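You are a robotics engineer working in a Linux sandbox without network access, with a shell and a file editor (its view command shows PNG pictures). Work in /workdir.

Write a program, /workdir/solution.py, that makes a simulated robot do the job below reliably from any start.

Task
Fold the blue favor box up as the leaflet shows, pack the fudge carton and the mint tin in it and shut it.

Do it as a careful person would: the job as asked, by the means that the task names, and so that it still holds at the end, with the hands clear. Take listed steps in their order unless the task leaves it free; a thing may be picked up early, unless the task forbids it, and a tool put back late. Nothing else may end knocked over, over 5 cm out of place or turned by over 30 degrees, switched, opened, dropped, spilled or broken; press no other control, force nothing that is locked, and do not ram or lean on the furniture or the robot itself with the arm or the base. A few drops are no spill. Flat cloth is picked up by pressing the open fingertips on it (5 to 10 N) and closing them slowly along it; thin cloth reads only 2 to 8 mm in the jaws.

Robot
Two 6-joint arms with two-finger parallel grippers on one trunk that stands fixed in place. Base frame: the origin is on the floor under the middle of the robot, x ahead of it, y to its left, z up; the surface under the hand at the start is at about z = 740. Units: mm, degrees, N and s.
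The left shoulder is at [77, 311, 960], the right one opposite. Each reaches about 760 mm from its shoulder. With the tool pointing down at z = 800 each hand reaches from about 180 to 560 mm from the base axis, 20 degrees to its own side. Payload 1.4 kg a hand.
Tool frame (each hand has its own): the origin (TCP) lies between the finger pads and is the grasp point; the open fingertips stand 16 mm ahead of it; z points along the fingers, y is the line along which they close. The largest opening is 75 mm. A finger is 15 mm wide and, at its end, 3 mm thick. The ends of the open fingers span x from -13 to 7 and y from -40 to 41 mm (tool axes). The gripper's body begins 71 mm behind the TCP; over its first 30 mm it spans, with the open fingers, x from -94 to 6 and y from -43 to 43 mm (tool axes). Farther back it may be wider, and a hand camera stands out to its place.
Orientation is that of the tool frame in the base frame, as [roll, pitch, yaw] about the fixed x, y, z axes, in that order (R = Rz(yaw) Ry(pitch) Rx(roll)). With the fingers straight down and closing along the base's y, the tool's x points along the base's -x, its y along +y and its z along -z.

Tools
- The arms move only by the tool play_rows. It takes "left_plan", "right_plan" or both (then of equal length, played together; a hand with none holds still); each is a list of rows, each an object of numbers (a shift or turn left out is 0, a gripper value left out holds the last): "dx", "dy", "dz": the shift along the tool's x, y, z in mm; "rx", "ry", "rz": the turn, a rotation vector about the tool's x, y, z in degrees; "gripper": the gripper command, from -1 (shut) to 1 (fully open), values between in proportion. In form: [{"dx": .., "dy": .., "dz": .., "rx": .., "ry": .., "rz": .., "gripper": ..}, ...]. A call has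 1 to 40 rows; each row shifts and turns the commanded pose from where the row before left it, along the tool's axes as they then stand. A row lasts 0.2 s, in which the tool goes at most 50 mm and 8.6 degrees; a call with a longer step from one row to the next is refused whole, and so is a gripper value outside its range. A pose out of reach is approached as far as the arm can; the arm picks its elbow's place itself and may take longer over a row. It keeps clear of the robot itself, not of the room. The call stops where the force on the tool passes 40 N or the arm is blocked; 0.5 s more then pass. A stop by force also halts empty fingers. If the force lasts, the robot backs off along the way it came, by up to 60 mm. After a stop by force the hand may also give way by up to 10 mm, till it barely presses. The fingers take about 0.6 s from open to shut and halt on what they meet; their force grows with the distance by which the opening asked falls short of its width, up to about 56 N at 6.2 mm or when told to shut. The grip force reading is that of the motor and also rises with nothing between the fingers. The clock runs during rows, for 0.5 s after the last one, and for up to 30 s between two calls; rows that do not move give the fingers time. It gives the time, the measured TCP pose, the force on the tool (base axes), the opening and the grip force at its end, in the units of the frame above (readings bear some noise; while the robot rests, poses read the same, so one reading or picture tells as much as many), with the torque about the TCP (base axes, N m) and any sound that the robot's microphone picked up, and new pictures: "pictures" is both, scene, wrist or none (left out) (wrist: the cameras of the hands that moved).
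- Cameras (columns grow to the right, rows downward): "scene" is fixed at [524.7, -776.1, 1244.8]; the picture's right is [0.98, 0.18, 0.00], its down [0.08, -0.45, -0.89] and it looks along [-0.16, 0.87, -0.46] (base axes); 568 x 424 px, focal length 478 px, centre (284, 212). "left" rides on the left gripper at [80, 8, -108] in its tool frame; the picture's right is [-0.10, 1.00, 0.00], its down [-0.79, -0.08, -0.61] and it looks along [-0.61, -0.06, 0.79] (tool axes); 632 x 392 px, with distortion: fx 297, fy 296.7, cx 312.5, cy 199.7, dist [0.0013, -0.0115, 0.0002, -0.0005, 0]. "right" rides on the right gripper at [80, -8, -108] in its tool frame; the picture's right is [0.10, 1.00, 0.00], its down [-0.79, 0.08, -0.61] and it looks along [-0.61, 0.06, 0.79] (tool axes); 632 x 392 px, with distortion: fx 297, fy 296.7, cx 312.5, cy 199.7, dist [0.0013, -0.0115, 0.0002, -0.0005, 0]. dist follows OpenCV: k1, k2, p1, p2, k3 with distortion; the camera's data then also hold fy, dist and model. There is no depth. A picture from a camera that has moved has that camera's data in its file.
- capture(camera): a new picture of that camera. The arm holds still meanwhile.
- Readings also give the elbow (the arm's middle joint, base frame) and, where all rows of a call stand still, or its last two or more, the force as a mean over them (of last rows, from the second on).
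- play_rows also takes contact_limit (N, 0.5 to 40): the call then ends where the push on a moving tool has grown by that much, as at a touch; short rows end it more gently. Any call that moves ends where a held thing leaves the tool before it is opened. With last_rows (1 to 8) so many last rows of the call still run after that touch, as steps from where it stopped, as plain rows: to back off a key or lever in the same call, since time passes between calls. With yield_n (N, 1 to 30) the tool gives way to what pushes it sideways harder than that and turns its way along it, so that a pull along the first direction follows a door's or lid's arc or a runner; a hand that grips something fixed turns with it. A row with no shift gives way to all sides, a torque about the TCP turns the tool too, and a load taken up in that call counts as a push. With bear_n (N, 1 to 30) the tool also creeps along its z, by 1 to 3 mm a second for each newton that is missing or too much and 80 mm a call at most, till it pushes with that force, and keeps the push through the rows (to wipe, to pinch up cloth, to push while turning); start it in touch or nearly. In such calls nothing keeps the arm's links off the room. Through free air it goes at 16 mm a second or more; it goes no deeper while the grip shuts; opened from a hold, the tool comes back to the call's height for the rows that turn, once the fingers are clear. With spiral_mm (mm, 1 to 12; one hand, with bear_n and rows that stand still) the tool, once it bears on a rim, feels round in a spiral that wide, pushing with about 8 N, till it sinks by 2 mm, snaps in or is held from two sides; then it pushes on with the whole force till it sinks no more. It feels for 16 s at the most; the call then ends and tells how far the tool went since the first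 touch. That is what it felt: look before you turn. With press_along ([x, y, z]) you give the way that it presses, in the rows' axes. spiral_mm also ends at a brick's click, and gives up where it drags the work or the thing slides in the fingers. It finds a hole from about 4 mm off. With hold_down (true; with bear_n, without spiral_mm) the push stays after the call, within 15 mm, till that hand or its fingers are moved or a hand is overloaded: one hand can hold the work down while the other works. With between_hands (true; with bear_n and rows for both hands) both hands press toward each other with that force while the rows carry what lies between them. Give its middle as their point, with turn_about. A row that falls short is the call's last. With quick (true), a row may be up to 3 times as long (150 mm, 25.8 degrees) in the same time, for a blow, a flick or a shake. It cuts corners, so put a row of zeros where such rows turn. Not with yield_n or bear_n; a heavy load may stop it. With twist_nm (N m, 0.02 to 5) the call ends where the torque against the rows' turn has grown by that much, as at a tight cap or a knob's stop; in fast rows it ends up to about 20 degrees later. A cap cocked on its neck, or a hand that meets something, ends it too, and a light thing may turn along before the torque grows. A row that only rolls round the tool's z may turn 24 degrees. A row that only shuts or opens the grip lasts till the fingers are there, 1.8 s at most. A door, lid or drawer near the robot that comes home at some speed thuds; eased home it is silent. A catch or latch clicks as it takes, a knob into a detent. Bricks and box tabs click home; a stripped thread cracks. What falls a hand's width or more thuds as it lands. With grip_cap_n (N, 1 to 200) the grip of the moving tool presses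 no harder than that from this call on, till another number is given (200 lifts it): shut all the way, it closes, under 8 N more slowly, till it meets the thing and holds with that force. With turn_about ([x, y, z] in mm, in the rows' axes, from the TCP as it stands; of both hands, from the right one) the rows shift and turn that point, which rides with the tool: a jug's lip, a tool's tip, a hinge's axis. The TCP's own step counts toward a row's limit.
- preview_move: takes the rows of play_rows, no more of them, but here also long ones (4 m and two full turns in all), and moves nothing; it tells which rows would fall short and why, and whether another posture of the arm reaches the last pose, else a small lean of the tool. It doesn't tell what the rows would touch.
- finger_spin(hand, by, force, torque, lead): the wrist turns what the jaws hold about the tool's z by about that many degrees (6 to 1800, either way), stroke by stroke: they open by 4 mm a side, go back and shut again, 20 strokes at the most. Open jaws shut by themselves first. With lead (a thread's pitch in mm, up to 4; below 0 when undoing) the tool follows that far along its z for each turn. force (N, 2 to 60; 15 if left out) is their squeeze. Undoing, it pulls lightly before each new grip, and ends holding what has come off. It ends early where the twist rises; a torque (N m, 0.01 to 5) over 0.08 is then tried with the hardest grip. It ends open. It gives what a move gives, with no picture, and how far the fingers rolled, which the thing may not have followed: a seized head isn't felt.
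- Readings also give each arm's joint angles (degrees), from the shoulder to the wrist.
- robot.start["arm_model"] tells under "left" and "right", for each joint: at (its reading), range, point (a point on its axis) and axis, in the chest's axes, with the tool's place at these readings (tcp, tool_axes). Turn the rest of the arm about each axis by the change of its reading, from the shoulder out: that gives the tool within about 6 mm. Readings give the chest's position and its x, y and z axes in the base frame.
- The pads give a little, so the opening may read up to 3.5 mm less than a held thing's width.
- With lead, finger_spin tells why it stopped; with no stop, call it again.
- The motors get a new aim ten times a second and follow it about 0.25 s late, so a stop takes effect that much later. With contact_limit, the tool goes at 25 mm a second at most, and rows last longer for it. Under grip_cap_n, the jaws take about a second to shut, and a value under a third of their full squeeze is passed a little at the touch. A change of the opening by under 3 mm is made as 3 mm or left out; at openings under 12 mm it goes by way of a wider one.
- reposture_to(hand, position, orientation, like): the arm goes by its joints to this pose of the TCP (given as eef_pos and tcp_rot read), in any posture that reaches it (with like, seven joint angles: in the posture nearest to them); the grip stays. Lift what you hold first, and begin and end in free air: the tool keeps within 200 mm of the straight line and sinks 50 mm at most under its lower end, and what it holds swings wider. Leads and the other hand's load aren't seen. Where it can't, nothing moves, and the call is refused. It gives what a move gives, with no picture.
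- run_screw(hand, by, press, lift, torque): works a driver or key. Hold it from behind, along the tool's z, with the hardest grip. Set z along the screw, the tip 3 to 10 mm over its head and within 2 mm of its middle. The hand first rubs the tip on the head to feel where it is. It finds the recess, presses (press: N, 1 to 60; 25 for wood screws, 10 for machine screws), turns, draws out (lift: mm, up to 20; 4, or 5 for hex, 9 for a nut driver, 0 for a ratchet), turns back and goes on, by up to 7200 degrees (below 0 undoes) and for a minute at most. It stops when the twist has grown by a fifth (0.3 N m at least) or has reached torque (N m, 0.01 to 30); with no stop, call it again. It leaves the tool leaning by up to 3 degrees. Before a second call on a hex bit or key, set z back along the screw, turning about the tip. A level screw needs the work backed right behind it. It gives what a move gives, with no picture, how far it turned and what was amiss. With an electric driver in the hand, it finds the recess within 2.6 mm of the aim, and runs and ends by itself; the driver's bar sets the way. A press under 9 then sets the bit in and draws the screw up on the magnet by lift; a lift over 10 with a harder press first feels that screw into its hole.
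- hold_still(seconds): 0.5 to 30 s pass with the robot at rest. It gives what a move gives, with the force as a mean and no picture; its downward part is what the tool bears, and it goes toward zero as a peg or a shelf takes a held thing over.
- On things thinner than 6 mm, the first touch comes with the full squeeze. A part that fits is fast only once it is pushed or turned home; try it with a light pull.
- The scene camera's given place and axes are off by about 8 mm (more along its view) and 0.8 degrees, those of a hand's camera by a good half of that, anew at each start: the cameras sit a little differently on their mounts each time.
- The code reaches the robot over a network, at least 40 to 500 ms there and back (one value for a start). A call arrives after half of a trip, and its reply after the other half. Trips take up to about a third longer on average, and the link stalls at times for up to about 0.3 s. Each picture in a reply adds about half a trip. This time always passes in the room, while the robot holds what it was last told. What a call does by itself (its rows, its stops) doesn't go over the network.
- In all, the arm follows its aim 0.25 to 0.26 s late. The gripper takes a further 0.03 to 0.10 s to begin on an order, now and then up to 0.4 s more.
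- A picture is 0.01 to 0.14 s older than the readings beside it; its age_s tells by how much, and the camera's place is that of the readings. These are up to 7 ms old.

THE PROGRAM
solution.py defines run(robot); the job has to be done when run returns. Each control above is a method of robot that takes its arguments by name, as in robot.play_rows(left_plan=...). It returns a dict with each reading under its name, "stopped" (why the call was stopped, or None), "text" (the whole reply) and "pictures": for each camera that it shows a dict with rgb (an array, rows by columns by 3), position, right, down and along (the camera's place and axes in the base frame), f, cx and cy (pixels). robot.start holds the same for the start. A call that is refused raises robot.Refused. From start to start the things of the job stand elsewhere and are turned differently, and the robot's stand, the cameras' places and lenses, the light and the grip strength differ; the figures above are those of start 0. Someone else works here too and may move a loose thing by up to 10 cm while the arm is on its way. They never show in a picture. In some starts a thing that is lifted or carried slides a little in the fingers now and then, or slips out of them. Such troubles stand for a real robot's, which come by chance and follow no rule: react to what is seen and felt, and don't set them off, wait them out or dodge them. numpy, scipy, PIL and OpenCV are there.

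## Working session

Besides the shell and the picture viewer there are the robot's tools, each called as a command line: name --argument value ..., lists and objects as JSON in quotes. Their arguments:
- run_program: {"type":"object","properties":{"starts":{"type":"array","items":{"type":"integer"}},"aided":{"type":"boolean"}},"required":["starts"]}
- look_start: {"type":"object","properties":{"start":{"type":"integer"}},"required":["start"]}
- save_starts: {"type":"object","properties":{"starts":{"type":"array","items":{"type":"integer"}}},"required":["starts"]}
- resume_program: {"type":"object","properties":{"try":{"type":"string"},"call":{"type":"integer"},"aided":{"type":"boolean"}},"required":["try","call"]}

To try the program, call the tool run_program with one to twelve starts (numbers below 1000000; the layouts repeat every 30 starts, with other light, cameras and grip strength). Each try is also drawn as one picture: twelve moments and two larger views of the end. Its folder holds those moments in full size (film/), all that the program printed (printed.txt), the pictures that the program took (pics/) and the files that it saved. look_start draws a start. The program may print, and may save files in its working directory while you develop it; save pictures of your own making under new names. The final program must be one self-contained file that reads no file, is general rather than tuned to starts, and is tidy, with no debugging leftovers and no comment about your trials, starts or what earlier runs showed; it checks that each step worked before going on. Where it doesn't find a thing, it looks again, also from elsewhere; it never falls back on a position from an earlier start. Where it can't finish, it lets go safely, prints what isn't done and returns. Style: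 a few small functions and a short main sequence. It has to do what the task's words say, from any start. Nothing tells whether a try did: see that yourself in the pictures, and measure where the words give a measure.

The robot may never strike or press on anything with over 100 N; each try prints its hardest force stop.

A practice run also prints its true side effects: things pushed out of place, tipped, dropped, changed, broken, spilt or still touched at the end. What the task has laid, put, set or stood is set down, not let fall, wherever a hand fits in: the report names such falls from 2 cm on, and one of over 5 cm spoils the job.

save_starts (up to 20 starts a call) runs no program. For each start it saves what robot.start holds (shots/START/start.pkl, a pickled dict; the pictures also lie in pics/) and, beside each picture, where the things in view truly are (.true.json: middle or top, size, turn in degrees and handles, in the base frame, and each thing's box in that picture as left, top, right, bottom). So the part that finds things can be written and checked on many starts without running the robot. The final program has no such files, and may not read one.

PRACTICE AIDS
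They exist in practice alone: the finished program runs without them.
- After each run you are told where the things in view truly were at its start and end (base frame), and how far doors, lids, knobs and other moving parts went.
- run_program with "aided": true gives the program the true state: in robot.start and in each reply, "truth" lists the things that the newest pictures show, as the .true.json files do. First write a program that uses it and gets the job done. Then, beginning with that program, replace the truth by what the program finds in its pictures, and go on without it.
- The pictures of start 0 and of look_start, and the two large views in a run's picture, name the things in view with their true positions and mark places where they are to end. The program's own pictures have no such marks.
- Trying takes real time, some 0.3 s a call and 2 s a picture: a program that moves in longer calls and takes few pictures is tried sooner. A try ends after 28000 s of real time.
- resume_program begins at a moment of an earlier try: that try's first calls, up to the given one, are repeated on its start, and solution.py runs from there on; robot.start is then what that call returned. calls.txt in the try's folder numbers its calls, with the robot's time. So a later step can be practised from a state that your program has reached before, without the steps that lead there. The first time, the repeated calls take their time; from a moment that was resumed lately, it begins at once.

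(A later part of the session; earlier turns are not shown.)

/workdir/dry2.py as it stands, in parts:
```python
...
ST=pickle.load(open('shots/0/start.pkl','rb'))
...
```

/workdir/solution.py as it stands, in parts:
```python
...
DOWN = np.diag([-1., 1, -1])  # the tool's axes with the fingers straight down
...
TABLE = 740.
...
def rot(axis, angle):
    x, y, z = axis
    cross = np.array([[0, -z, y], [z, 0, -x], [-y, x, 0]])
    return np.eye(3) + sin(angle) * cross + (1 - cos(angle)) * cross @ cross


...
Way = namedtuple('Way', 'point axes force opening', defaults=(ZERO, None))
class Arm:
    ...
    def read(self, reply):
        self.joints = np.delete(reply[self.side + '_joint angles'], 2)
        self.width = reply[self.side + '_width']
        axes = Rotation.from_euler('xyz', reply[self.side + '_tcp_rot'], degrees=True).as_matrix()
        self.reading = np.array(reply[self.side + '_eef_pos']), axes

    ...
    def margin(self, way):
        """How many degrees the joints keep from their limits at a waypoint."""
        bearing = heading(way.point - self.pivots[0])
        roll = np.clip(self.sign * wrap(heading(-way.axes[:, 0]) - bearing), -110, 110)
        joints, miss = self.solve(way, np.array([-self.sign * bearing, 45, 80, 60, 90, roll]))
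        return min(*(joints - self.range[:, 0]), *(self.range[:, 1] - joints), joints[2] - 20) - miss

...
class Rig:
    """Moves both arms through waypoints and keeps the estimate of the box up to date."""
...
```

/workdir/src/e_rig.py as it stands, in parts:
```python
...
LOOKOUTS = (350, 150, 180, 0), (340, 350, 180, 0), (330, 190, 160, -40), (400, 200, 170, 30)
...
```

```bash
cd /workdir; cat src/g_fold.py src/h_shut.py src/i_main.py
```

```text
# ---------------------------------------------------------------- folding

def polar(angle, radius):
    """A point of a panel that stands at an angle on the frame's hinge."""
    return radius * np.array([0, -cos(angle), sin(angle)])


def normal(angle):
    return np.array([0, sin(angle), cos(angle)])


def lean(angle):
    return rot(Z, 7) @ rot(X, angle) @ rot(Y, 3)


def hold(rig, frame, x, y):
    """The holder pins the card to the table with its shut fingers, leaning away from the worker."""
    holder, away = frame.holder, rot(X, -35)
    rig.hover({holder: [frame([x, y, 100], away, opening=0), frame([x, y, 65], away)]})
    rig.move({holder: [frame([x, y, 20], away)]}, rest=0)
    rig.move({holder: [frame([x, y, 4], away), frame([x, y, 4], away, -14 * Z)]}, speed=8)


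def meet(rig, frame, width, push, down):
    """Slides a fingertip along the table up to a panel's edge; gives the table's height as felt."""
    worker, upright = frame.worker, lean(9)
    rig.move({worker: [frame([0, -width - 15, 20], upright), frame([0, -width - 15, 0], upright, -2 * Z)]}, speed=10)
    table = frame.where(worker)[2]
    forces = [0, 2, -2], [0, .7 * push, -down], [0, push, -down]
    rig.move({worker: [frame([0, 2 - width, 0], upright, force) for force in forces]}, speed=5)
    return table


def nip(rig, frame, width, top, curl, lift):
    """Lifts a flat panel off the table by the friction of a finger pad on its edge."""
    worker = frame.worker
    worker.use(frame.mirror * [-2, -37.5, 16])
    rig.hover({worker: [frame([0, -width - 15, 100], lean(9), opening=75), frame([0, -width - 15, 30], lean(9))]})
    meet(rig, frame, width, 8, 7)
    rig.move({worker: [frame(polar(a, width - 2 - curl * a * a), lean(9 - .35 * a), polar(a, -8) + lift * normal(a))
                       for a in between(0, top, 4)]}, speed=10, rest=8)
    worker.use(frame.mirror * [-2, -22, 16])
    away = Way(worker.goal.point + frame.place()[1] @ polar(top, 4), worker.goal.axes)
    rig.move({worker: [away, frame([0, -width - 30, 25], lean(9), opening=44)]}, speed=10, rest=0)


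def sweep(rig, frame, width, top, moment):
    """Gets a fingertip under a lifted panel, bends it over to the angle top and holds it there."""
    worker, table = frame.worker, meet(rig, frame, width, 6, 6) + 3

    def at(angle, more=0):
        depth = np.interp(angle, [25, 70, 110, 150], [11, 18, 18, 11])
        point = polar(angle, width) - depth * Z if angle < 90 else polar(angle, width - depth) + table * Z
        force = normal(angle) * moment / (width - depth * (angle >= 90)) - polar(angle, np.interp(angle, [30, 75], [6, 0]))
        return frame(point, lean(np.interp(angle, [60, 150], [4, 28])), force - more * Z)
    for end in np.linspace(25, top - 8, 5):
        rig.move({worker: [at(angle) for angle in (end - 20, end - 10, end) if angle > 10]}, speed=8, rest=0)
    more = 0
    for _ in range(6):
        rig.move({worker: [at(top, more)]}, rest=3)
        _, y, z = frame.where(worker)
        short = top - heading([-y, z - table]) % 360
        if short < 1.5:
            break
        more += min(4, .3 * short)
    rig.wait(8)
    back = [frame(polar(angle, width - 10), lean(20)) for angle in np.linspace(top, 55, 5)]
    rig.move({worker: back + [frame([0, -width, 90], lean(20))]}, speed=10)


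def crease(rig, name, hinge, inward, width, pin, top, moment):
    """Folds up a panel that lies on the table."""
    frame = Frame(rig, hinge, inward)
    hold(rig, frame, *pin)
    if rig.sight[name] < 10:
        nip(rig, frame, width, 34, 0, moment / width)
    else:
        frame.worker.use(frame.mirror * [-2, -22, 16])
        rig.hover({frame.worker: [frame([0, -width - 30, z], lean(9), opening=44) for z in (100, 30)]})
    sweep(rig, frame, width, top, moment)
    rig.withdraw([frame.holder])
    rig.sight[name] = .6 * top


def fold_side(rig, side):
    crease(rig, f'{side} side', (0, -86.5 * SIDES[side]), (0, SIDES[side]), 51.3, (0, 110), 148, 130)


def fold_wing(rig, side):
    crease(rig, f'{side} lid wing', (-185.5, -82 * SIDES[side]), (0, SIDES[side]), 44.5, (0, 92), 155, 90)


def fold_flap(rig):
    crease(rig, 'lid flap', (-225.6, 0), (1, 0), 44.4, (-20, 70), 88, 120)


def fold_ear(rig, side, end):
    """Grips an ear of a raised side and turns it in."""
    frame, name, start = Frame(rig, (0, 0), (-1, 0)), f'{side} {end} ear', rig.sight[f'{side} {end} ear']
    worker, far, back = frame.worker, SIDES[side] * frame.mirror[1] * -1, 1 if end == 'back' else -1

    def along(angle):
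        return np.array([-far * sin(angle), back * cos(angle), 0])

    def at(angle, up=0, opening=None):
        point = [87.5 * far, 58 * back, 35 + up] + (43 + 3 * far) * along(angle)
        return frame(point, rot(Z, wrap(heading(along(75)), 180) + far * back * (max(angle, 25) - 75)), ZERO, opening)
    hold(rig, frame, 0, 200 if end == 'back' else 90)
    rig.hover({worker: [at(start, 70, 64), at(start, 35)]})
    rig.move({worker: [at(start)]}, speed=10, fix=1)
    rig.move({worker: [at(max(start, 25), 0, 0)]}, speed=4, rest=3)
    rig.move({worker: [at(angle) for angle in between(max(start, 25), 150, 10)]}, speed=8)
    rig.wait(8)
    rig.move({worker: [at(angle) for angle in between(150, 90, 4)]}, speed=8)
    rig.grip(worker, 30)
    rig.withdraw(rig.arms)
    rig.sight[name] = 88


def lift_front(rig):
    """Lifts the front wall, with the wall top and the inner wall, far enough to stay off the table."""
    frame, width = Frame(rig, (61.5, 0), (-1, 0)), 106.5
    hold(rig, frame, 0, 82)
    nip(rig, frame, width, 24, 1 / 260, 1.5)
    meet(rig, frame, width, 6, 6)
    for a in range(12, 97, 12):
        force = 1.5 * normal(a) - polar(a, np.interp(a, [12, 40], [5, 0]))
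        rig.move({frame.worker: [frame(polar(a, width - 1.5) - min(5 + a / 12, 10) * Z, lean(6), force)]}, speed=10, rest=0)
    rig.move({frame.worker: [frame(polar(60, width), lean(10)), frame([0, -125, 100], lean(20))]}, speed=12, rest=0)
    rig.withdraw([frame.holder])
    rig.sight['front wall'] = 42


def roll_front(rig):
    """Stands the front wall up, rolls the inner wall over the ears and presses its tabs home."""
    frame, top = Frame(rig, (61.5, 0), (-1, 0)), 52.75 * Z
    worker, rig.clicks = frame.worker, 0

    def finger(point, tilt, opening, force=ZERO):
        return frame(point - rot(X, tilt) @ Y * opening / 2, rot(X, tilt), force, opening)
    hold(rig, frame, 0, 82)
    rig.hover({worker: [finger(np.array([0, -118, 110]), 25, 56), finger(polar(32, 106.5) - [0, 15, 13], 25, 56)]})
    rig.move({worker: [finger(polar(a, 106.5) - 13 * Z, 25, 56, normal(a) * a / 60) for a in range(35, 86, 10)]}, speed=8)
    rig.move({worker: [finger(top + polar(a, 41) - 1.5 * normal(a), 45 - a / 4.5, 56, 4 * normal(a))
                       for a in range(100, 181, 10)]}, speed=6)
    for a in (15, 30, 45):
        point = top + 6.85 * Y + polar(180 + a, 36) - 1.5 * normal(180 + a)
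        opening = point[1] + 1.5 + max(0, 10 - a / 3)
        rig.move({worker: [finger(point, max(0, 5 - a / 6), opening, [0, .8, -5 * cos(a)])]}, speed=4, rest=2)
    rig.move({worker: [finger(np.array([0, 22, 24]), 0, 23, [0, .8, -1])]}, speed=2, rest=2)
    rig.move({worker: [finger(np.array([0, 3.5, 25]), 0, 0, [0, .8, 1])]}, speed=3, rest=4)
    rig.grip(worker, 0, grip_cap_n=10)
    for force in (10, 16, 22, 26):
        if rig.clicks < 2 or force == 22:
            rig.move({worker: [frame([0, 3.5, 20], force=-force * Z)]}, speed=3, rest=3)
    rig.move({worker: [frame([0, 3.5, 18])]})
    rig.grip(worker, 40, grip_cap_n=200)
    rig.withdraw(rig.arms, 120)
    rig.sight['front wall'], rig.sight['wall top'], rig.sight['inner wall'] = 90, 84, 96


def on_lid(back, lid, reach, out):
    """A point so far along the lid and so far outside it, for these angles of the back wall and the lid."""
    return 1.5 * Z + polar(back, 51) + polar(back + lid, reach) - out * normal(back + lid)


def on_flap(back, lid, flap, reach, out=0):
    return on_lid(back, lid, 113.1, 0) + polar(back + lid + flap, reach) - out * normal(back + lid + flap)


def raise_back(rig):
    """Draws the back wall up by the lid's flap, so that wall and lid stay off the table."""
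    frame = Frame(rig, (-61.5, 0), (1, 0))
    worker, keys = frame.worker, [(0, 0, 72), (30, 5, 62), (55, 6, 52), (75, 6, 40), (40, 2, 60)]

    def at(angles, reach=17, opening=None):
        turn = rot(X, 90 - sum(angles)) @ rot(Y, -28)
        return frame(on_flap(*angles, reach), turn, normal(angles[0]) * min(1, angles[0] / 60), opening)
    hold(rig, frame, 0, 55)
    rig.hover({worker: [at(keys[0], 110, 60), at(keys[0], 70)]})
    rig.move({worker: [at(keys[0])]}, speed=10, fix=1)
    rig.grip(worker, 0)
    for start, end in zip(keys, keys[1:]):
        if end == keys[-1]:
            rig.wait(6)
        rig.move({worker: [at(angles) for angles in between(start, end, 5)]}, speed=12)
    rig.move({worker: [at(keys[-1], 17, 0), at(keys[-1], 20, 75), at(keys[-1], 55)]}, speed=2)
    rig.travel({worker: [frame([0, -130, 200], rot(X, 20) @ rot(Y, -30))]})
    rig.withdraw([frame.holder])
    rig.sight['back wall'] = 33


# ---------------------------------------------------------------- packing and shutting

def pack(rig, name):
    """Sets a thing into its half of the box; true once it is seen there."""
    place, frame = locate(rig, name), Frame(rig, (0, 0), (1, 0))
    origin, axes = frame.place()
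    if (np.abs((place[:2] - origin[:2]) @ axes[:2, :2]) < [75, 45]).all():
        return True
    arm = pick(rig, name, place)
    spot = frame([36 if name == 'fudge carton' else -34, -3, 7], rot(Z, -90 * arm.sign))
    beside = Way(spot.point + [0, 150 * arm.sign, 18], spot.axes)
    path = [lifted(beside, 50), lifted(spot, 68), spot]
    set_down(rig, arm, name, [lifted(arm.goal, 18 if arm is rig.left else 68)] + path)


def push_lid(frame, back, lid, reach=80, out=3):
    """The worker's shut fingertips push on the outside of the lid."""
    angle = back + lid
    force = normal(angle) * (out < 5) * np.interp(angle, [50, 105], [1, 160 / reach])
    return frame(on_lid(back, lid, reach, out) - 20 * X, rot(X, np.interp(angle, [36, 110], [70, 45])) @ rot(Y, -15), force)


def lower_lid(rig, frame):
    """Pushes the back wall upright and the lid over, while the holder keeps the box down by its front rim."""
    worker, holder, level = frame.worker, frame.holder, rot(X, -68)
    start = rig.sight['back wall'], rig.sight['lid']
    rig.hover({holder: [frame([0, 170, 110], level, opening=0), frame([0, 104, 75], level)]})
    under = push_lid(frame, *start, out=22)
    rig.hover({worker: [frame([0, -230, 200], rot(X, 40) @ rot(Y, -15), opening=0),
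                        Way(under.point - 100 * frame.place()[1][:, 1], under.axes)]})
    rig.move({holder: [frame([0, 104, 62], level)], worker: [push_lid(frame, *start, out=22)]}, speed=12, fix=1)
    rig.move({holder: [frame([0, 104, 56], level, force) for force in ([0, 0, -6], [0, -5, -14])]}, speed=5)
    keys = start, (70, start[1] + 4), (88, start[1] + 10), (90, max(35, start[1] + 10)), (90, 55)
    for start, end in zip(keys, keys[1:]):
        rig.move({worker: [push_lid(frame, *angles) for angles in between(start, end, 3)]}, speed=8)
    rig.move({worker: [push_lid(frame, 90, 55)]}, fix=1)
    rig.move({holder: [frame([0, 104, 56], level, -5 * Z), frame([0, 106, 64], level), frame([0, 165, 70], level)]}, speed=8)
    rig.move({holder: [frame([0, 165, 115], level)], worker: [push_lid(frame, 90, 62)]}, speed=6)
    rig.move({worker: [push_lid(frame, 90, 60, 52)]}, speed=5, fix=2)


def tuck_flap(rig, frame):
    """One finger keeps the lid down, the other bends the flap in behind the front wall; the back is backed up."""
    backer, tucker = frame.worker, frame.holder

    def fingers(front, tilt, opening, force):
        return frame(front - rot(X, -tilt) @ Y * opening / 2, rot(X, -tilt) @ rot(Y, -5), force, opening)

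    def flap(lid, angle, push=0, up=0):
        front = on_flap(90, lid, angle, 27, 1.5)
        below = (front - on_lid(90, lid, 0, 1.5)) @ normal(90 + lid)
        return fingers(front + up * Z, np.degrees(np.arcsin(below / 48)) + lid - 90, 46, push * normal(90 + lid + angle) - Z)

    def press(lid, tilt, opening, push):
        return fingers(on_lid(90, lid, 70, 1.5) + rot(X, -tilt) @ Y * (opening + 2), tilt, opening, -push * Z)

    def behind(y, push=0, z=44):
        return frame([0, y, z], rot(X, 38) @ rot(Y, -12), [0, push, -.3 * push])
    rig.move({tucker: [frame([0, 165, 150], rot(X, -30)), flap(61, 60, 0, 22)]}, speed=15, fix=1)
    rig.move({tucker: [flap(61, 66, 1)]}, speed=4)
    rig.move({backer: [push_lid(frame, 90, 61, 40, 18), behind(-22, 0, 85), behind(-22)]}, speed=12, rest=0)
    rig.move({backer: [behind(-3)]}, speed=5, fix=1)
    for lid, angle, push in ((61, 80, 2.3), (61, 95, 3.8), (62, 107, 4.5), (68, 107, 4.5), (73, 105, 4.3)):
        rig.move({tucker: [flap(lid, angle, push)], backer: [behind(-3, push + 1)]}, speed=4)
    rig.move({tucker: [press(74, 17, 58, 1), press(75, 14, 75, 2)], backer: [behind(-3, 3), behind(-3, 2)]}, speed=3)
    for lid, push in ((82, 3), (88, 2.5)):
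        rig.move({tucker: [press(lid, 14, 75, push)]}, speed=5)
    rig.wait(8)
    rig.move({backer: [behind(-30), behind(-60, 0, 120)]}, speed=15)
    rig.withdraw([tucker])


def shut(rig):
    frame = Frame(rig, (-61.5, 0), (1, 0))
    lower_lid(rig, frame)
    tuck_flap(rig, frame)
    rig.sight['back wall'], rig.sight['lid'], rig.sight['lid flap'] = 89, 90, 88


# ---------------------------------------------------------------- the job

# Stations: the x, y and heading of the box that give both hands room for a step.
LENGTHWISE, CROSSWISE, FOR_THE_LID = np.array([[470, 0, 0], [345, 80, 90], [340, 25, 100.]])


def attempt(rig, what, step, tries=4):
    """Repeats a step until it finds its aim met; after trouble the hands back off and look again."""
    for _ in range(tries):
        try:
            if step():
                return
        except (Failed, rig.robot.Refused) as trouble:
            print(f'Trouble while trying to {what}: {trouble}')
            rig.recover()
    raise Failed(f'could not {what}')


def fold(rig, station, least, action, *arguments):
    """Works on the card until the pictures show its hinges at these least angles."""
    def step():
        rig.survey(least)
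        if all(rig.sight[name] >= angle for name, angle in least.items()):
            return True
        bring(rig, station)
        action(rig, *arguments)
    attempt(rig, 'fold the ' + ' and the '.join(least), step, 5)


def run(robot):
    rig = Rig(robot)
    try:
        attempt(rig, 'find the blank', lambda: calibrate(rig) or True)
        for name in LABELS:
            attempt(rig, f'set the {name} aside', lambda: set_aside(rig, name), 6)
        for side in SIDES:
            fold(rig, LENGTHWISE, {f'{side} side': 82}, fold_side, side)
        for side in SIDES:
            fold(rig, CROSSWISE, {f'{side} front ear': 80}, fold_ear, side, 'front')
        fold(rig, CROSSWISE, {'front wall': 32}, lift_front)
        fold(rig, CROSSWISE, {'front wall': 84, 'wall top': 70, 'inner wall': 80}, roll_front)
        for side in SIDES:
            fold(rig, CROSSWISE, {f'{side} back ear': 78}, fold_ear, side, 'back')
        for side in SIDES:
            fold(rig, LENGTHWISE, {f'{side} lid wing': 87}, fold_wing, side)
        fold(rig, FOR_THE_LID, {'lid flap': 42}, fold_flap)
        fold(rig, FOR_THE_LID, {'back wall': 24}, raise_back)
        for name in LABELS:
            attempt(rig, f'pack the {name}', lambda: pack(rig, name), 6)
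        fold(rig, FOR_THE_LID, {'back wall': 80, 'lid': 82}, shut)
        print('The box is folded, packed and shut.')
    except Failed as trouble:
        print(f'The job is not finished: {trouble}.')
```

```bash
cd /workdir; cat dry2.py; echo ------; cat dev0.py; echo ------; cat lg.sh; echo -----; cat mk.sh; echo ------
```

```text
import pickle,sys,types,glob
for f in sorted(glob.glob('src/*.py')): exec(open(f).read())
np.set_printoptions(precision=0,suppress=True,linewidth=200)
ST=pickle.load(open('shots/0/start.pkl','rb'))
KS=np.array([[-95.5,34.3,-82.5,6.7],[-28.8,43.3,-73.5,9.6],[-22.1,-10.5,-25.7,8.4],[91,6.8,-128.5,12.2],[-37.5,-1.2,-154.2,27]]); KT=np.r_[KS,KS[:3]*[1,-1,1,1],[[0,0,10,8]]]
def balls(a,q):
    p,R,P,A=a.chain(q); C=p+(KT[:,:3]*[1,a.sign,1])@R.T
    return np.r_[C,[P[3],P[4]+A[4]*30.9,P[4]-A[4]*27.7,(P[3]+P[4])/2]],np.r_[KT[:,3],49.2,33.3,34.7,30.1]
class Dry(Rig):
    def __init__(s,pose,angles={}):
        Rig.__init__(s,types.SimpleNamespace(start=ST)); s.sight.state[:3]=pose; s.q={a:a.joints for a in s.arms}; s.n=0
        for k,v in angles.items(): s.sight[k]=v
        s.reset(); s.overlook(); s.reset()
    def reset(s): s.m=(99,); s.gap=(999,); s.n=0
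    def play(s,ticks,**k):
        fr=sys._getframe(1)
        while fr.f_code.co_name in('move','travel','hover','grip','withdraw'): fr=fr.f_back
        tag=f'{fr.f_code.co_name}:{fr.f_lineno}'; s.n+=len(ticks)*.2+.8
        for t in ticks:
            for a,(q,w) in t.items():
                s.q[a]=q; m=np.minimum(q-a.range[:,0],a.range[:,1]-q); m[2]=q[2]-15
                s.m=min(s.m,(round(m.min()),a.side,int(m.argmin())+1,tag))
                if w is not None: a.width=w
            (A,ra),(B,rb)=(balls(a,s.q[a]) for a in s.arms)
            s.gap=min(s.gap,(round((np.linalg.norm(A[:,None]-B[None],axis=2)-ra[:,None]-rb).min()),tag))
        for a in s.arms: a.joints=a.wanted.copy()
    def wait(s,t): s.n+=t
    def views(s,arms): s.n+=1; return [types.SimpleNamespace(find=lambda n:(0,*s.item))]*2
    def learn(s,*a): return True
check_held=lambda *a:None
def locate(g,n): g.overlook(); return np.array(g.item,float)
def trial(pose,fn,*args,angles={},item=None):
    g=Dry(pose,angles); g.item=item
    try: fn(g,*args); g.overlook()
    except Failed as e:
        import traceback; return str(e)+' '+str([f'{t.name}:{t.lineno}' for t in traceback.extract_tb(e.__traceback__)[1:-2]])
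    return g.m,g.gap,round(g.n)
if __name__=='__main__':
  print('look',trial(LENGTHWISE,lambda g:[g.overlook(*p) for p in LOOKOUTS]))
  for s in SIDES:
    print(s,'side',trial(LENGTHWISE,fold_side,s)); print('wing',trial(LENGTHWISE,fold_wing,s))
    for e in('front','back'): print(e,'ear',trial(CROSSWISE,fold_ear,s,e,angles={f'{s} {e} ear':-20}))
  for f in(lift_front,roll_front): print(f.__name__,trial(CROSSWISE,f))
  for f in(fold_flap,raise_back): print(f.__name__,trial(FOR_THE_LID,f))
  print('shut',trial(FOR_THE_LID,shut,angles={'back wall':33}))
  print('pack',trial(FOR_THE_LID,pack,'fudge carton',item=(380,415,0)),trial(FOR_THE_LID,pack,'mint tin',item=(380,-415,0)))
  up={'left side':88,'right side':88}
  for a,b in((LENGTHWISE,CROSSWISE),(CROSSWISE,LENGTHWISE),(LENGTHWISE,FOR_THE_LID)): print('carry',trial(a,bring,b,angles=up))
  for p in((403,-22,16),(516,-263,-52),(537,53,-47),(315,-37,-177),(423,166,-178),(499,109,108)): print(p,trial(p,bring,LENGTHWISE))
------

# ======== dev hooks
import pickle
np.set_printoptions(precision=0, suppress=True, linewidth=200)
def log(*a): open('log.txt','a').write(' '.join(map(str,a))+'\n')
TRUTH={}; CALLS=[0]; REC=[]
_take=Rig.take
def take(self,reply):
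    CALLS[0]+=1; self.last=reply
    TRUTH.update({t['name'].replace('blue favor box','').strip() or 'box':t for t in reply.get('truth',[])})
    for k in reply['text'].splitlines():
        if 'heard' in k or 'out of reach' in k: log('   !',k[:150])
    if reply['stopped']: log('   ! stop',reply['stopped'][:200])
    if reply.get('pictures'): REC.append(dict(r=reply,way=[a.way.copy() for a in self.arms],cmd=[a.command.copy() for a in self.arms]))
    return _take(self,reply)
Rig.take=take
------
#!/bin/bash
d=$(ls -d /workdir/runs/*|tail -1); echo $d; cat $d/log.txt | sed -E 's/box([0-9]+,-?[0-9]+),74[12]/b\1/; s/\.( +|\])/\1/g; s/\[ +/[/g; s/  +/ /g' | grep -vE "${1:-zzzz}"; grep -A12 Traceback $d/printed.txt
-----
#!/bin/bash
# mk.sh [run mark]
cd /workdir; cat lib2.py steps.py body.py > solution.py
if [ -n "$1" ]; then f=$(ls runs/$1*/mark_$2.pkl); echo "RESUME='$(base64 -w0 $f)'" >> solution.py; python3 -c "import pickle;print('resume',  '$(dirname $f)', pickle.load(open('$f','rb'))[0])"; fi
------
```

```bash
cd /workdir; cat steps.py; echo; echo -----; cat kc.py; ls shots | head -50; ls shots/0 shots/0/pics 2>/dev/null
```

```text
def rise(g,arms,h=110):
    g.go({a:[(a.goal[0],a.goal[1]),(np.r_[a.goal[0][:2],TABLE+h],a.goal[1])] for a in arms},v=15,still=0)
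def park(g):
    for a in (g.L,g.R): a.use(TIP)
    g.go({a:[([340,a.sign*190,TABLE+150],rot(X,-a.sign*15)@DOWN)] for a in (g.L,g.R)},v=40,w=8,pics='both')
def hold(g,H,f,y,x=0,tilt=35):
    H.use(TIP); R=rot(X,-tilt)
    g.go({H:[f([x,y,100],R),f([x,y,25],R)]},v=40,w=8,grip={H:0},still=0)
    g.go({H:[f([x,y,4],R),f([x,y,4],R,-14*Z)]},v=8)
def polar(a,r): return np.array([0,-r*cos(a),r*sin(a)])
def normal(a): return np.array([0,sin(a),cos(a)])
def lean(t): return rot(Z,7)@rot(X,t)@rot(Y,3)
def meet(g,f,W,r,push,down=6):
    g.go({W:[f([0,-r-15,20],lean(9)),f([0,-r-15,0],lean(9),-2*Z)]},v=10); z0=f.local(W.pose()[0])[2]
    g.go({W:[f([0,-r+2,0],lean(9),[0,2,-2]),f([0,-r+2,0],lean(9),[0,push*.7,-down]),f([0,-r+2,0],lean(9),[0,push,-down])]},v=5); return z0
def nip(g,f,W,r,N,top=34,curl=0,lift=3):
    W.use(f.S@[-2,-37.5,16])
    g.go({W:[f([0,-r-15,100],lean(9))]},v=40,w=8,grip={W:75},still=0)
    meet(g,f,W,r,8,7); g.say('in',f,[W],N)
    g.go({W:[f(polar(a,r-2-curl*a*a),lean(9-a*.35),polar(a,-8)+lift*normal(a)) for a in np.linspace(top/4,top,4)]},v=10,still=8); g.say('nip',f,[W],N)
    W.use(f.S@[-2,-22,16]); p=W.goal[0]
    g.go({W:[(p+f.M@polar(top,4),W.goal[1]),f([0,-r-30,25],lean(9),O,44)]},v=10,still=0); g.say('off',f,[W],N)
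def sweep(g,f,W,r,top,M,N):
    z0=meet(g,f,W,r,6); g.say('in',f,[W],N)
    def at(a,more=0):
        d=np.interp(a,[25,70,110,150],[11,18,18,11])
        return f(polar(a,r)-d*Z if a<90 else polar(a,r-d)+(z0+3)*Z,lean(np.interp(a,[60,150],[4,28])),polar(a,-np.interp(a,[30,75],[6,0]))+normal(a)*M/(r if a<90 else r-d)-more*Z)
    for a in np.linspace(25,top-8,5): g.go({W:[at(a-20),at(a-10),at(a)][int(a<30):]},v=8,still=0); g.say(f'push {a:.0f}',f,[W],N)
    more=0
    for _ in range(6):
        g.go({W:[at(top,more)]},still=3); p=f.local(W.pose()[0])-(z0+3)*Z; a=heading([-p[1],p[2]])%360; g.say(f'more {more:.1f} {a:.0f}',f,[W],N)
        if a>top-1.5: break
        more+=min(4,.3*(top-a))
    g.wait(8); g.shot(); g.say('held',f,[W],N)
    g.go({W:[f(polar(a,r-10),lean(20)) for a in np.linspace(top,55,5)]+[f([0,-r,90],lean(20))]},v=10); g.say('back',f,[W],N)
def crease(g,f,W,H,r,y,top,M,N,x=0):
    hold(g,H,f,y,x); nip(g,f,W,r,N,lift=M/r); sweep(g,f,W,r,top,M,N); rise(g,[H])
def raise_chain(g,f,W,N):
    r=106.5; nip(g,f,W,r,N,24,1/260,1.5); meet(g,f,W,r,6); g.say('in',f,[W],N)
    for a in (12,24,36,48,60,72,84,96): g.go({W:[f(polar(a,r-1.5)-np.interp(a,[0,60],[5,10])*Z,lean(6),polar(a,-np.interp(a,[12,40],[5,0]))+normal(a)*1.5)]},v=10,still=0); g.say(f'chain {a}',f,[W],N)
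    g.go({W:[f(polar(60,r),lean(10)),f([0,-125,100],lean(20))]},v=12,still=0); g.say('off',f,[W],N)
def carry(g,c1,yaw1):
    for _ in range(4):
        c,B=g.box(); yaw=heading(B[:,0]); turn=wrap(yaw1-yaw); shift=np.r_[c1,TABLE]-c; best=None
        if abs(turn)<6 and np.linalg.norm(shift)<15: return
        for A in (g.L,g.R):
            A.use(TIP)
            for v in (-92,92):
                for flip in (0,180):
                    way=[]; ms=[]
                    for k in np.linspace(0,1,9):
                        p,R=c+shift*k+rot(Z,yaw+turn*k)@[0,v,30],rot(Z,yaw+turn*k+flip)@DOWN
                        m=A.margin(p+50*Z,R)
                        if m<6: break
                        way.append((p,R)); ms.append(m)
                    if way and (best is None or (len(way),min(ms))>best[0]): best=(len(way),min(ms)),A,way
        m,A,way=best; log('carry',A.side,m)
        g.go({a:[([300,a.sign*330,TABLE+150],DOWN)] for a in (g.L,g.R) if a is not A},v=40,w=8,still=0)
        p,R=way[0]; g.go({A:[(p+50*Z,R)]},v=40,w=8,grip={A:50},still=0); g.go({A:[(p,R)]},v=10,fix=1); g.jaws(A,0); log('width',A.width)
        g.go({A:way},v=10,w=4,fix=1); g.jaws(A,50); rise(g,[A],80); park(g)
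def ear(g,f,W,sx,sy,top,N):
    W.use(TIP); h=np.array([sx*87.5,sy*58,35]); r=46 if sx>0 else 40
    d=lambda e:np.array([-sx*sin(e),sy*cos(e),0])
    def at(e,dz=0,out=0): return f(h+r*d(e)+[sx*out,0,dz],rot(Z,wrap(heading(d(75)),180)+sx*sy*(max(e,25)-75)))
    g.go({W:[at(0,70,14)]},v=40,w=8,grip={W:64},still=0); g.go({W:[at(0,0,14)]},v=10,fix=1); g.go({W:[at(25)[:3]+(0,)]},v=4,still=3); g.say(f'gripped {W.width}',f,[W],N)
    for e0,e in ((25,100),(100,130),(130,top)):
        g.go({W:[at(x) for x in np.linspace(e0,e,2+(e-e0)//15)[1:]]},v=8); g.say(f'ear {e:.0f} {(W.qc-W.q)[5]:.1f}',f,[W],N)
    g.wait(8); g.shot(); g.say('held',f,[W],N)
    g.go({W:[at(x) for x in np.linspace(top,top*.6,5)]},v=8); g.jaws(W,30); g.go({W:[at(top*.6,70)]},v=15); g.say('free',f,[W],N)
def roll(g,f,W,N):
    """f: origin on the front wall's hinge"""
    W.use(TIP); top=np.array([0,0,52.75])
    def at(p,t,w,F=O): return f(p-rot(X,t)@Y*w/2,rot(X,t),F,w)
    def tell(tag):
        p,R=W.pose(); q=f.local(p+R@f.S@Y*W.width/2); g.say(f'{tag} w{W.width:.0f} I{q[1:]}',f,[W],N)
    edge=lambda a:polar(a,106.5)-13*Z
    g.go({W:[at(np.array([0,-118,110]),25,56),at(edge(32)-15*Y,25,56)]},v=15,w=8,still=0); tell('low')
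    for a in (45,65,85): g.go({W:[at(edge(x),25,56,normal(x)*x/60) for x in (a-10,a)]},v=8); tell(f'up {a}')
    for b in (20,40,60,80,90): g.go({W:[at(top+polar(90+x,41)-1.5*normal(90+x),25-x/4.5,56,4*normal(90+x)) for x in (b-10,b)]},v=6); tell(f'over {b}')
    g.shot()
    for c in (15,30,45):
        p=top+6.85*Y+polar(180+c,36)-1.5*normal(180+c)
        g.go({W:[at(p,max(0,5-c/6),p[1]+1.5+max(0,10-c/3),np.array([0,.8,-5*cos(c)]))]},v=4,still=2); tell(f'down {c}')
    g.go({W:[at(np.array([0,22,24]),0,23,np.array([0,.8,-1]))]},v=2,still=2); tell('near')
    g.go({W:[at(np.array([0,3.5,25]),0,0,np.array([0,.8,1]))]},v=3,still=4); tell('pinch')
    g.jaws(W,0,grip_cap_n=10); tell(f'cap {g.last[W.side+"_gripper_force"]}')
    for F in (10,16,22,26):
        if getattr(g,'clicks',0)<2 or F==22: g.go({W:[at(np.array([0,3.5,20]),0,0,np.array([0,0,-F]))]},v=3,still=3); tell(f'press {F}')
    g.go({W:[at(np.array([0,3.5,18]),0,0)]}); g.jaws(W,40,grip_cap_n=200); tell('open'); rise(g,[W],120)
LEAN=28
def chain(th,la,fl,r,out=0): return 1.5*Z+polar(th,51)+polar(th+la,113.1)+polar(th+la+fl,r)-out*normal(th+la+fl)
def between(a,b,n): return [np.array(a)+(np.array(b)-np.array(a))*k for k in np.linspace(0,1,n+1)[1:]]
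def raise_back(g,f,W,N,keys):
    W.use(TIP); at=lambda k,r=17: f(chain(*k,r),rot(X,90-sum(k))@rot(Y,-LEAN),normal(k[0])*min(1,k[0]/60))
    k=(0,0,72); g.go({W:[at(k,90)]},v=40,w=8,grip={W:60},still=0); g.go({W:[at(k)]},v=10,fix=1); g.jaws(W,0); g.say(f'gripped {W.width}',f,[W],N)
    for k1,t in keys:
        g.go({W:[at(x) for x in between(k,k1,5)]},v=12); k=k1
        if t: g.wait(t); g.shot()
        g.say(f'at {k}',f,[W],N)
    g.go({W:[at(k)[:3]+(0,),at(k,20)[:3]+(75,),at(k,55)]},v=2); g.wait(2); g.shot(); g.say('free',f,[W],N)
def lid_at(th,la,s,out=3): return 1.5*Z+polar(th,51)+polar(th+la,s)-out*normal(th+la)
def on_lid(f,k,s=80,out=3,F=O):
    a=sum(k); return f(lid_at(*k,s,out)-20*X,rot(X,np.interp(a,[36,110],[70,45]))@rot(Y,-15),F+normal(a)*(out<5)*np.interp(a,[50,105],[1,160/s]))
def set_lid(g,f,A,N):
    k=[g.T[n]['now'] for n in ('back wall','lid')]; A.use(TIP); p,R,_,_=on_lid(f,k,80,22)
    g.go({A:[f([0,-230,200],rot(X,40)@rot(Y,-15)),(p-f.M@Y*100,R)]},v=40,w=8,grip={A:0},still=0); g.go({A:[(p,R)]},v=15,fix=1); g.say('under',f,[A],N)
    for k1 in ((60,k[1]+2),(88,k[1]+8),(90,25),(90,42)):
        g.go({A:[on_lid(f,x) for x in between(k,k1,3)]},v=8); k=k1; g.say(f'at {k}',f,[A],N)
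    g.wait(6); g.shot(); g.say('held',f,[A],N)
    g.go({A:[on_lid(f,x,80,5) for x in between(k,(48,20),5)]+[on_lid(f,(48,20),80,40)]},v=10); g.say('off',f,[A],N)
LEVEL=rot(X,-68)
def shut(g,f,A,B,N):
    k=[g.T[n]['now'] for n in ('back wall','lid')]; A.use(TIP); B.use(TIP)
    g.go({B:[f([0,170,110],LEVEL),f([0,104,75],LEVEL)]},v=30,w=8,grip={B:0},still=0); g.go({B:[f([0,104,62],LEVEL)],A:[on_lid(f,k,80,20)]},v=10,fix=1); g.say('above',f,[B,A],N)
    g.go({B:[f([0,104,56],LEVEL,-6*Z),f([0,104,56],LEVEL,[0,-5,-14])]},v=5); g.say('hold',f,[B],N)
    for k1 in ((70,k[1]+4),(88,k[1]+10),(90,35),(90,55)):
        g.go({A:[on_lid(f,x) for x in between(k,k1,3)]},v=8); k=k1; g.say(f'at {k}',f,[A],N)
    g.go({A:[on_lid(f,k)]},fix=1); g.say('fixed',f,[A],N)
    g.go({B:[f([0,104,56],LEVEL,-5*Z),f([0,106,64],LEVEL),f([0,165,70],LEVEL)]},v=8); g.say('left',f,[B,A],N)
    g.go({B:[f([0,165,115],LEVEL)],A:[on_lid(f,(90,62))]},v=6); g.say('low',f,[A],N); g.mark('low')
def tuck(g,f,A,B,N):
    B.use(TIP)
    def at(p,t,w,F=O): return f(p-rot(X,-t)@Y*w/2,rot(X,-t)@rot(Y,-5),F,w)
    def flap(la,fl,F=0,up=0):
        p=chain(90,la,fl,27,1.5); e=90-la; gap=(p-lid_at(90,la,0,1.5))@normal(90+la)
        return at(p+up*Z,np.degrees(np.arcsin(gap/48))-e,46,F*normal(90+la+fl)-Z)
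    def lid(la,t,w,F=0): return at(lid_at(90,la,70,1.5)+rot(X,-t)@Y*(w+2),t,w,-F*Z)
    back=lambda y,F=0,z=44: f([0,y,z],rot(X,38)@rot(Y,-12),[0,F,-.3*F])
    def tell(tag):
        p,R=B.pose(); d=R@f.S@Y*B.width/2; g.say(f'{tag} w{B.width:.0f} {f.local(p+d)[1:]} {f.local(p-d)[1:]}',f,[B,A],N)
    g.go({A:[on_lid(f,(90,60),52)]},v=5,fix=2); tell('slid')
    g.go({B:[f([0,165,150],rot(X,-30)),flap(61,60,0,22)]},v=15,fix=1); tell('near')
    g.go({B:[flap(61,66,1)]},v=4); tell('on')
    g.go({A:[on_lid(f,(90,61),40,18),back(-22,0,85),back(-22)]},v=12,still=0); tell('round'); g.go({A:[back(-3)]},v=5,fix=1); tell('stop')
    for la,fl,F in ((61,80,2.3),(61,95,3.8),(62,107,4.5),(68,107,4.5),(73,105,4.3)):
        g.go({B:[flap(la,fl,F)],A:[back(-3,F+1)]},v=4); tell(f'flap {la} {fl}')
    g.go({B:[lid(74,17,58,1),lid(75,14,75,2)],A:[back(-3,3),back(-3,2)]},v=3); tell('let')
    for la,F in ((82,3),(90,4),(90,10)): g.go({B:[lid(la,14,75,F)]},v=5); tell(f'press {la}')
    g.wait(8); g.shot(); tell('held')
    g.go({A:[back(-30),back(-60,0,120)]},v=15); g.go({B:[lid(90,14,75),f([0,150,130],rot(X,-30))]},v=8); tell('off')
    g.wait(20); g.shot(); tell('later')
def shift(g,A,p0,yaw0,p1,yaw1,w=75,back=None):
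    A.use(TIP); R0,R1=rot(Z,yaw0)@DOWN,rot(Z,yaw1)@DOWN
    g.go({A:[(p0+70*Z,R0)]},v=40,w=8,grip={A:w},still=0); g.go({A:[(p0,R0)]},v=10,fix=1); g.jaws(A,0); log('width',A.width)
    g.go({A:[(p0+80*Z,R0),(p1+80*Z,R1)]},v=25,still=0); g.go({A:[(p1,R1)]},v=10,fix=1); g.jaws(A,back or w); rise(g,[A])

-----
import pickle,re,types
exec(open('lib1.py').read())
from scipy.optimize import least_squares
o=pickle.load(open('runs/027_start0/kc.pkl','rb')); st,_=pickle.load(open('runs/027_start0/log.pkl','rb'))
rb=types.SimpleNamespace(start=st); L=Arm(rb,'left'); R=Arm(rb,'right'); R.pt_=np.zeros(3)
D=[]
for ql,cmd,wl,p,Q,t in o:
    m=re.search(r'\(row (\d+): the arm would meet the other arm; short by ([\d.]+)',t)
    if m and int(m.group(1))>1:
        pr=p+[0,8*(int(m.group(1))-1)-4,0]; q,e=R.ik(pr,Q,[20,40,80,70,90,20]); D.append((L.fk(ql,True),R.fk(q,True),wl))
f=lambda k,j:np.array([d[k][j] for d in D])
G=[[f(k,j) for j in range(4)] for k in (0,1)]
def balls(k,x):
    p,Rm,P,A=G[k]; S=x[:20].reshape(5,4); T=np.r_[S,S[:3]*[1,-1,1,1]]
    C=p[:,None]+np.einsum('nij,kj->nki',Rm,T[:,:3]*[1,1-2*k,1]); r=T[:,3]
    E=np.stack([P[:,3],P[:,4]+A[:,4]*x[22],P[:,4]+A[:,4]*x[23],(P[:,3]+P[:,4])/2],1)
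    return np.concatenate([C,E],1),np.r_[r,x[20],x[21],x[24],x[25]]
def gap(x):
    A,ra=balls(0,x); B,rb_=balls(1,x)
    return (np.linalg.norm(A[:,:,None]-B[:,None],axis=3)-ra[:,None]-rb_[None]).reshape(len(D),-1).min(1)
rng=np.random.default_rng(0); best=None
for k in range(25):
    x0=np.r_[np.array([[-70,25,-90,28],[-20,25,-90,28],[-15,10,-35,15],[80,8,-112,30],[-44,0,-140,45.]]).ravel(),40,40,0,-30,35,35]+rng.normal(0,5,26)
    s=least_squares(lambda x:np.r_[gap(x),(x-x0)/10],x0,loss='soft_l1',f_scale=3)
    if best is None or s.cost<best.cost: best=s
print(best.x[:20].reshape(5,4),best.x[20:]); r=gap(best.x); print(np.percentile(r,[0,5,25,50,75,95,100]))
p,Rm,P,A=[g[0] for g in G[0]]; print((P-p)@Rm)
0
1
10
11
12
13
14
15
16
17
18
19
2
20
21
22
23
24
25
26
27
28
29
3
4
5
6
7
8
9
shots/0:
pics
start.pkl

shots/0/pics:
000_left.json
000_left.png
000_left.true.json
000_right.json
000_right.png
000_right.true.json
000_scene.json
000_scene.png
000_scene.true.json
```

```bash
cd /workdir; cat > t10.py <<'E'
exec(open('dry2.py').read().split("if __name__")[0])
g=Rig(types.SimpleNamespace(start=ST))
for a in g.arms:
  for x,y,z,sw in LOOKOUTS+((350,170,150,0),(340,350,150,0),(330,190,150,-40),(400,200,140,30)):
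    out=[]
    for tx in (0,-10,-20):
      for ty in (-20,-10,0,10,20):
        w=Way(np.array([x,a.sign*y,TABLE+z]),rot(Z,a.sign*sw)@rot(X,tx*a.sign)@rot(Y,ty)@DOWN)
        out.append(round(a.margin(w)))
    print(a.side,(x,y,z,sw),out)
E
python3 t10.py; grep -n "Way\|rot(" runs/066_start13/solution.py | tail -20; cat start0/pics/000_left.json
```

```text
left (350, 150, 180, 0) [40, 29, 19, 7, -45, 46, 35, 24, 12, -17, 52, 40, 28, 16, 2]
left (340, 350, 180, 0) [42, 32, 21, 11, -18, 40, 29, 19, 8, -30, 36, 26, 15, 5, -51]
left (330, 190, 160, -40) [46, 36, 25, 15, 4, 42, 32, 21, 11, -14, 37, 27, 16, 6, -41]
left (400, 200, 170, 30) [37, 28, 19, 9, -26, 47, 38, 28, 18, 7, 54, 47, 37, 26, 14]
left (350, 170, 150, 0) [48, 37, 26, 14, -1, 52, 42, 30, 19, 7, 48, 46, 34, 22, 9]
left (340, 350, 150, 0) [49, 38, 28, 17, 6, 47, 36, 25, 15, 4, 44, 32, 22, 11, -13]
left (330, 190, 150, -40) [49, 38, 27, 17, 6, 44, 34, 23, 13, -3, 39, 29, 19, 8, -29]
left (400, 200, 140, 30) [43, 34, 25, 15, 5, 54, 44, 35, 24, 13, 49, 54, 44, 33, 20]
right (350, 150, 180, 0) [40, 29, 18, 7, -45, 46, 35, 24, 12, -17, 52, 40, 28, 16, 2]
right (340, 350, 180, 0) [42, 32, 21, 11, -18, 40, 29, 19, 8, -30, 36, 26, 15, 5, -51]
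right (330, 190, 160, -40) [46, 36, 25, 15, 4, 42, 32, 21, 11, -15, 37, 27, 16, 6, -42]
right (400, 200, 170, 30) [37, 28, 19, 9, -26, 47, 38, 28, 18, 7, 54, 47, 37, 26, 14]
right (350, 170, 150, 0) [48, 37, 26, 14, -2, 52, 42, 30, 19, 7, 48, 46, 34, 22, 9]
right (340, 350, 150, 0) [49, 38, 28, 17, 6, 47, 36, 25, 15, 4, 44, 32, 22, 11, -13]
right (330, 190, 150, -40) [49, 38, 27, 17, 6, 44, 34, 23, 13, -3, 39, 29, 19, 8, -29]
right (400, 200, 140, 30) [43, 34, 25, 15, 5, 54, 44, 35, 24, 13, 49, 54, 44, 33, 20]
48:def rot(axis, angle):
55:    return rot(unit(vector), np.linalg.norm(vector))
123:        turns, shifts = [rot(Z, pose[2])], [np.array([pose[0], pose[1], TABLE + 1.5])]
126:            turns.append(turns[parent] @ rot(axis, angle))
155:Way = namedtuple('Way', 'point axes force opening', defaults=(ZERO, None))
186:        self.sent, self.goal = self.reading, Way(*self.pose())
195:            turn = turn @ rot(axis, angle)
204:        """Waypoints refer to this point of the tool from now on."""
242:        self.goal = Way(point + (way.point - point) * share, axes @ turned(rotvec(axes.T @ way.axes) * share),
520:    b=[t for t in robot.start['truth'] if t['name']=='blue favor box'][0]; c=np.r_[b['centre'][:2],TABLE]+rot(Z,b['yaw']-90)@[-50,0,0]
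521:    home=lambda a:Way(np.array([300,a.sign*400,TABLE+150]),DOWN)
527:                R=rot(Z,rng.uniform(-60,60))@rot(X,-a.sign*rng.uniform(-30,50))@rot(Y,rng.uniform(-25,25))@DOWN
530:                p=c+np.r_[rng.uniform(-90,90,2),0]+d*h/d[2]; w=Way(p,R)
537:            g.travel({a:[Way(np.array([330,a.sign*250,TABLE+130]),DOWN),home(a)]})
541:            g.travel({a:[Way(np.array(p,float),DOWN)]},rest=3); log(p,a.pose()[0],(a.joints-a.wanted)*10)
{"position": [255.6, 517.3, 1060.7], "right": [0.0787, 0.9963, 0.0365], "down": [0.7805, -0.0843, 0.6194], "along": [0.6202, -0.0203, -0.7842], "f": 297.0, "cx": 312.5, "cy": 199.7, "fy": 296.7, "dist": [0.0013, -0.0115, 0.0002, -0.0005, 0], "model": "radial", "age_s": 0.032}
```

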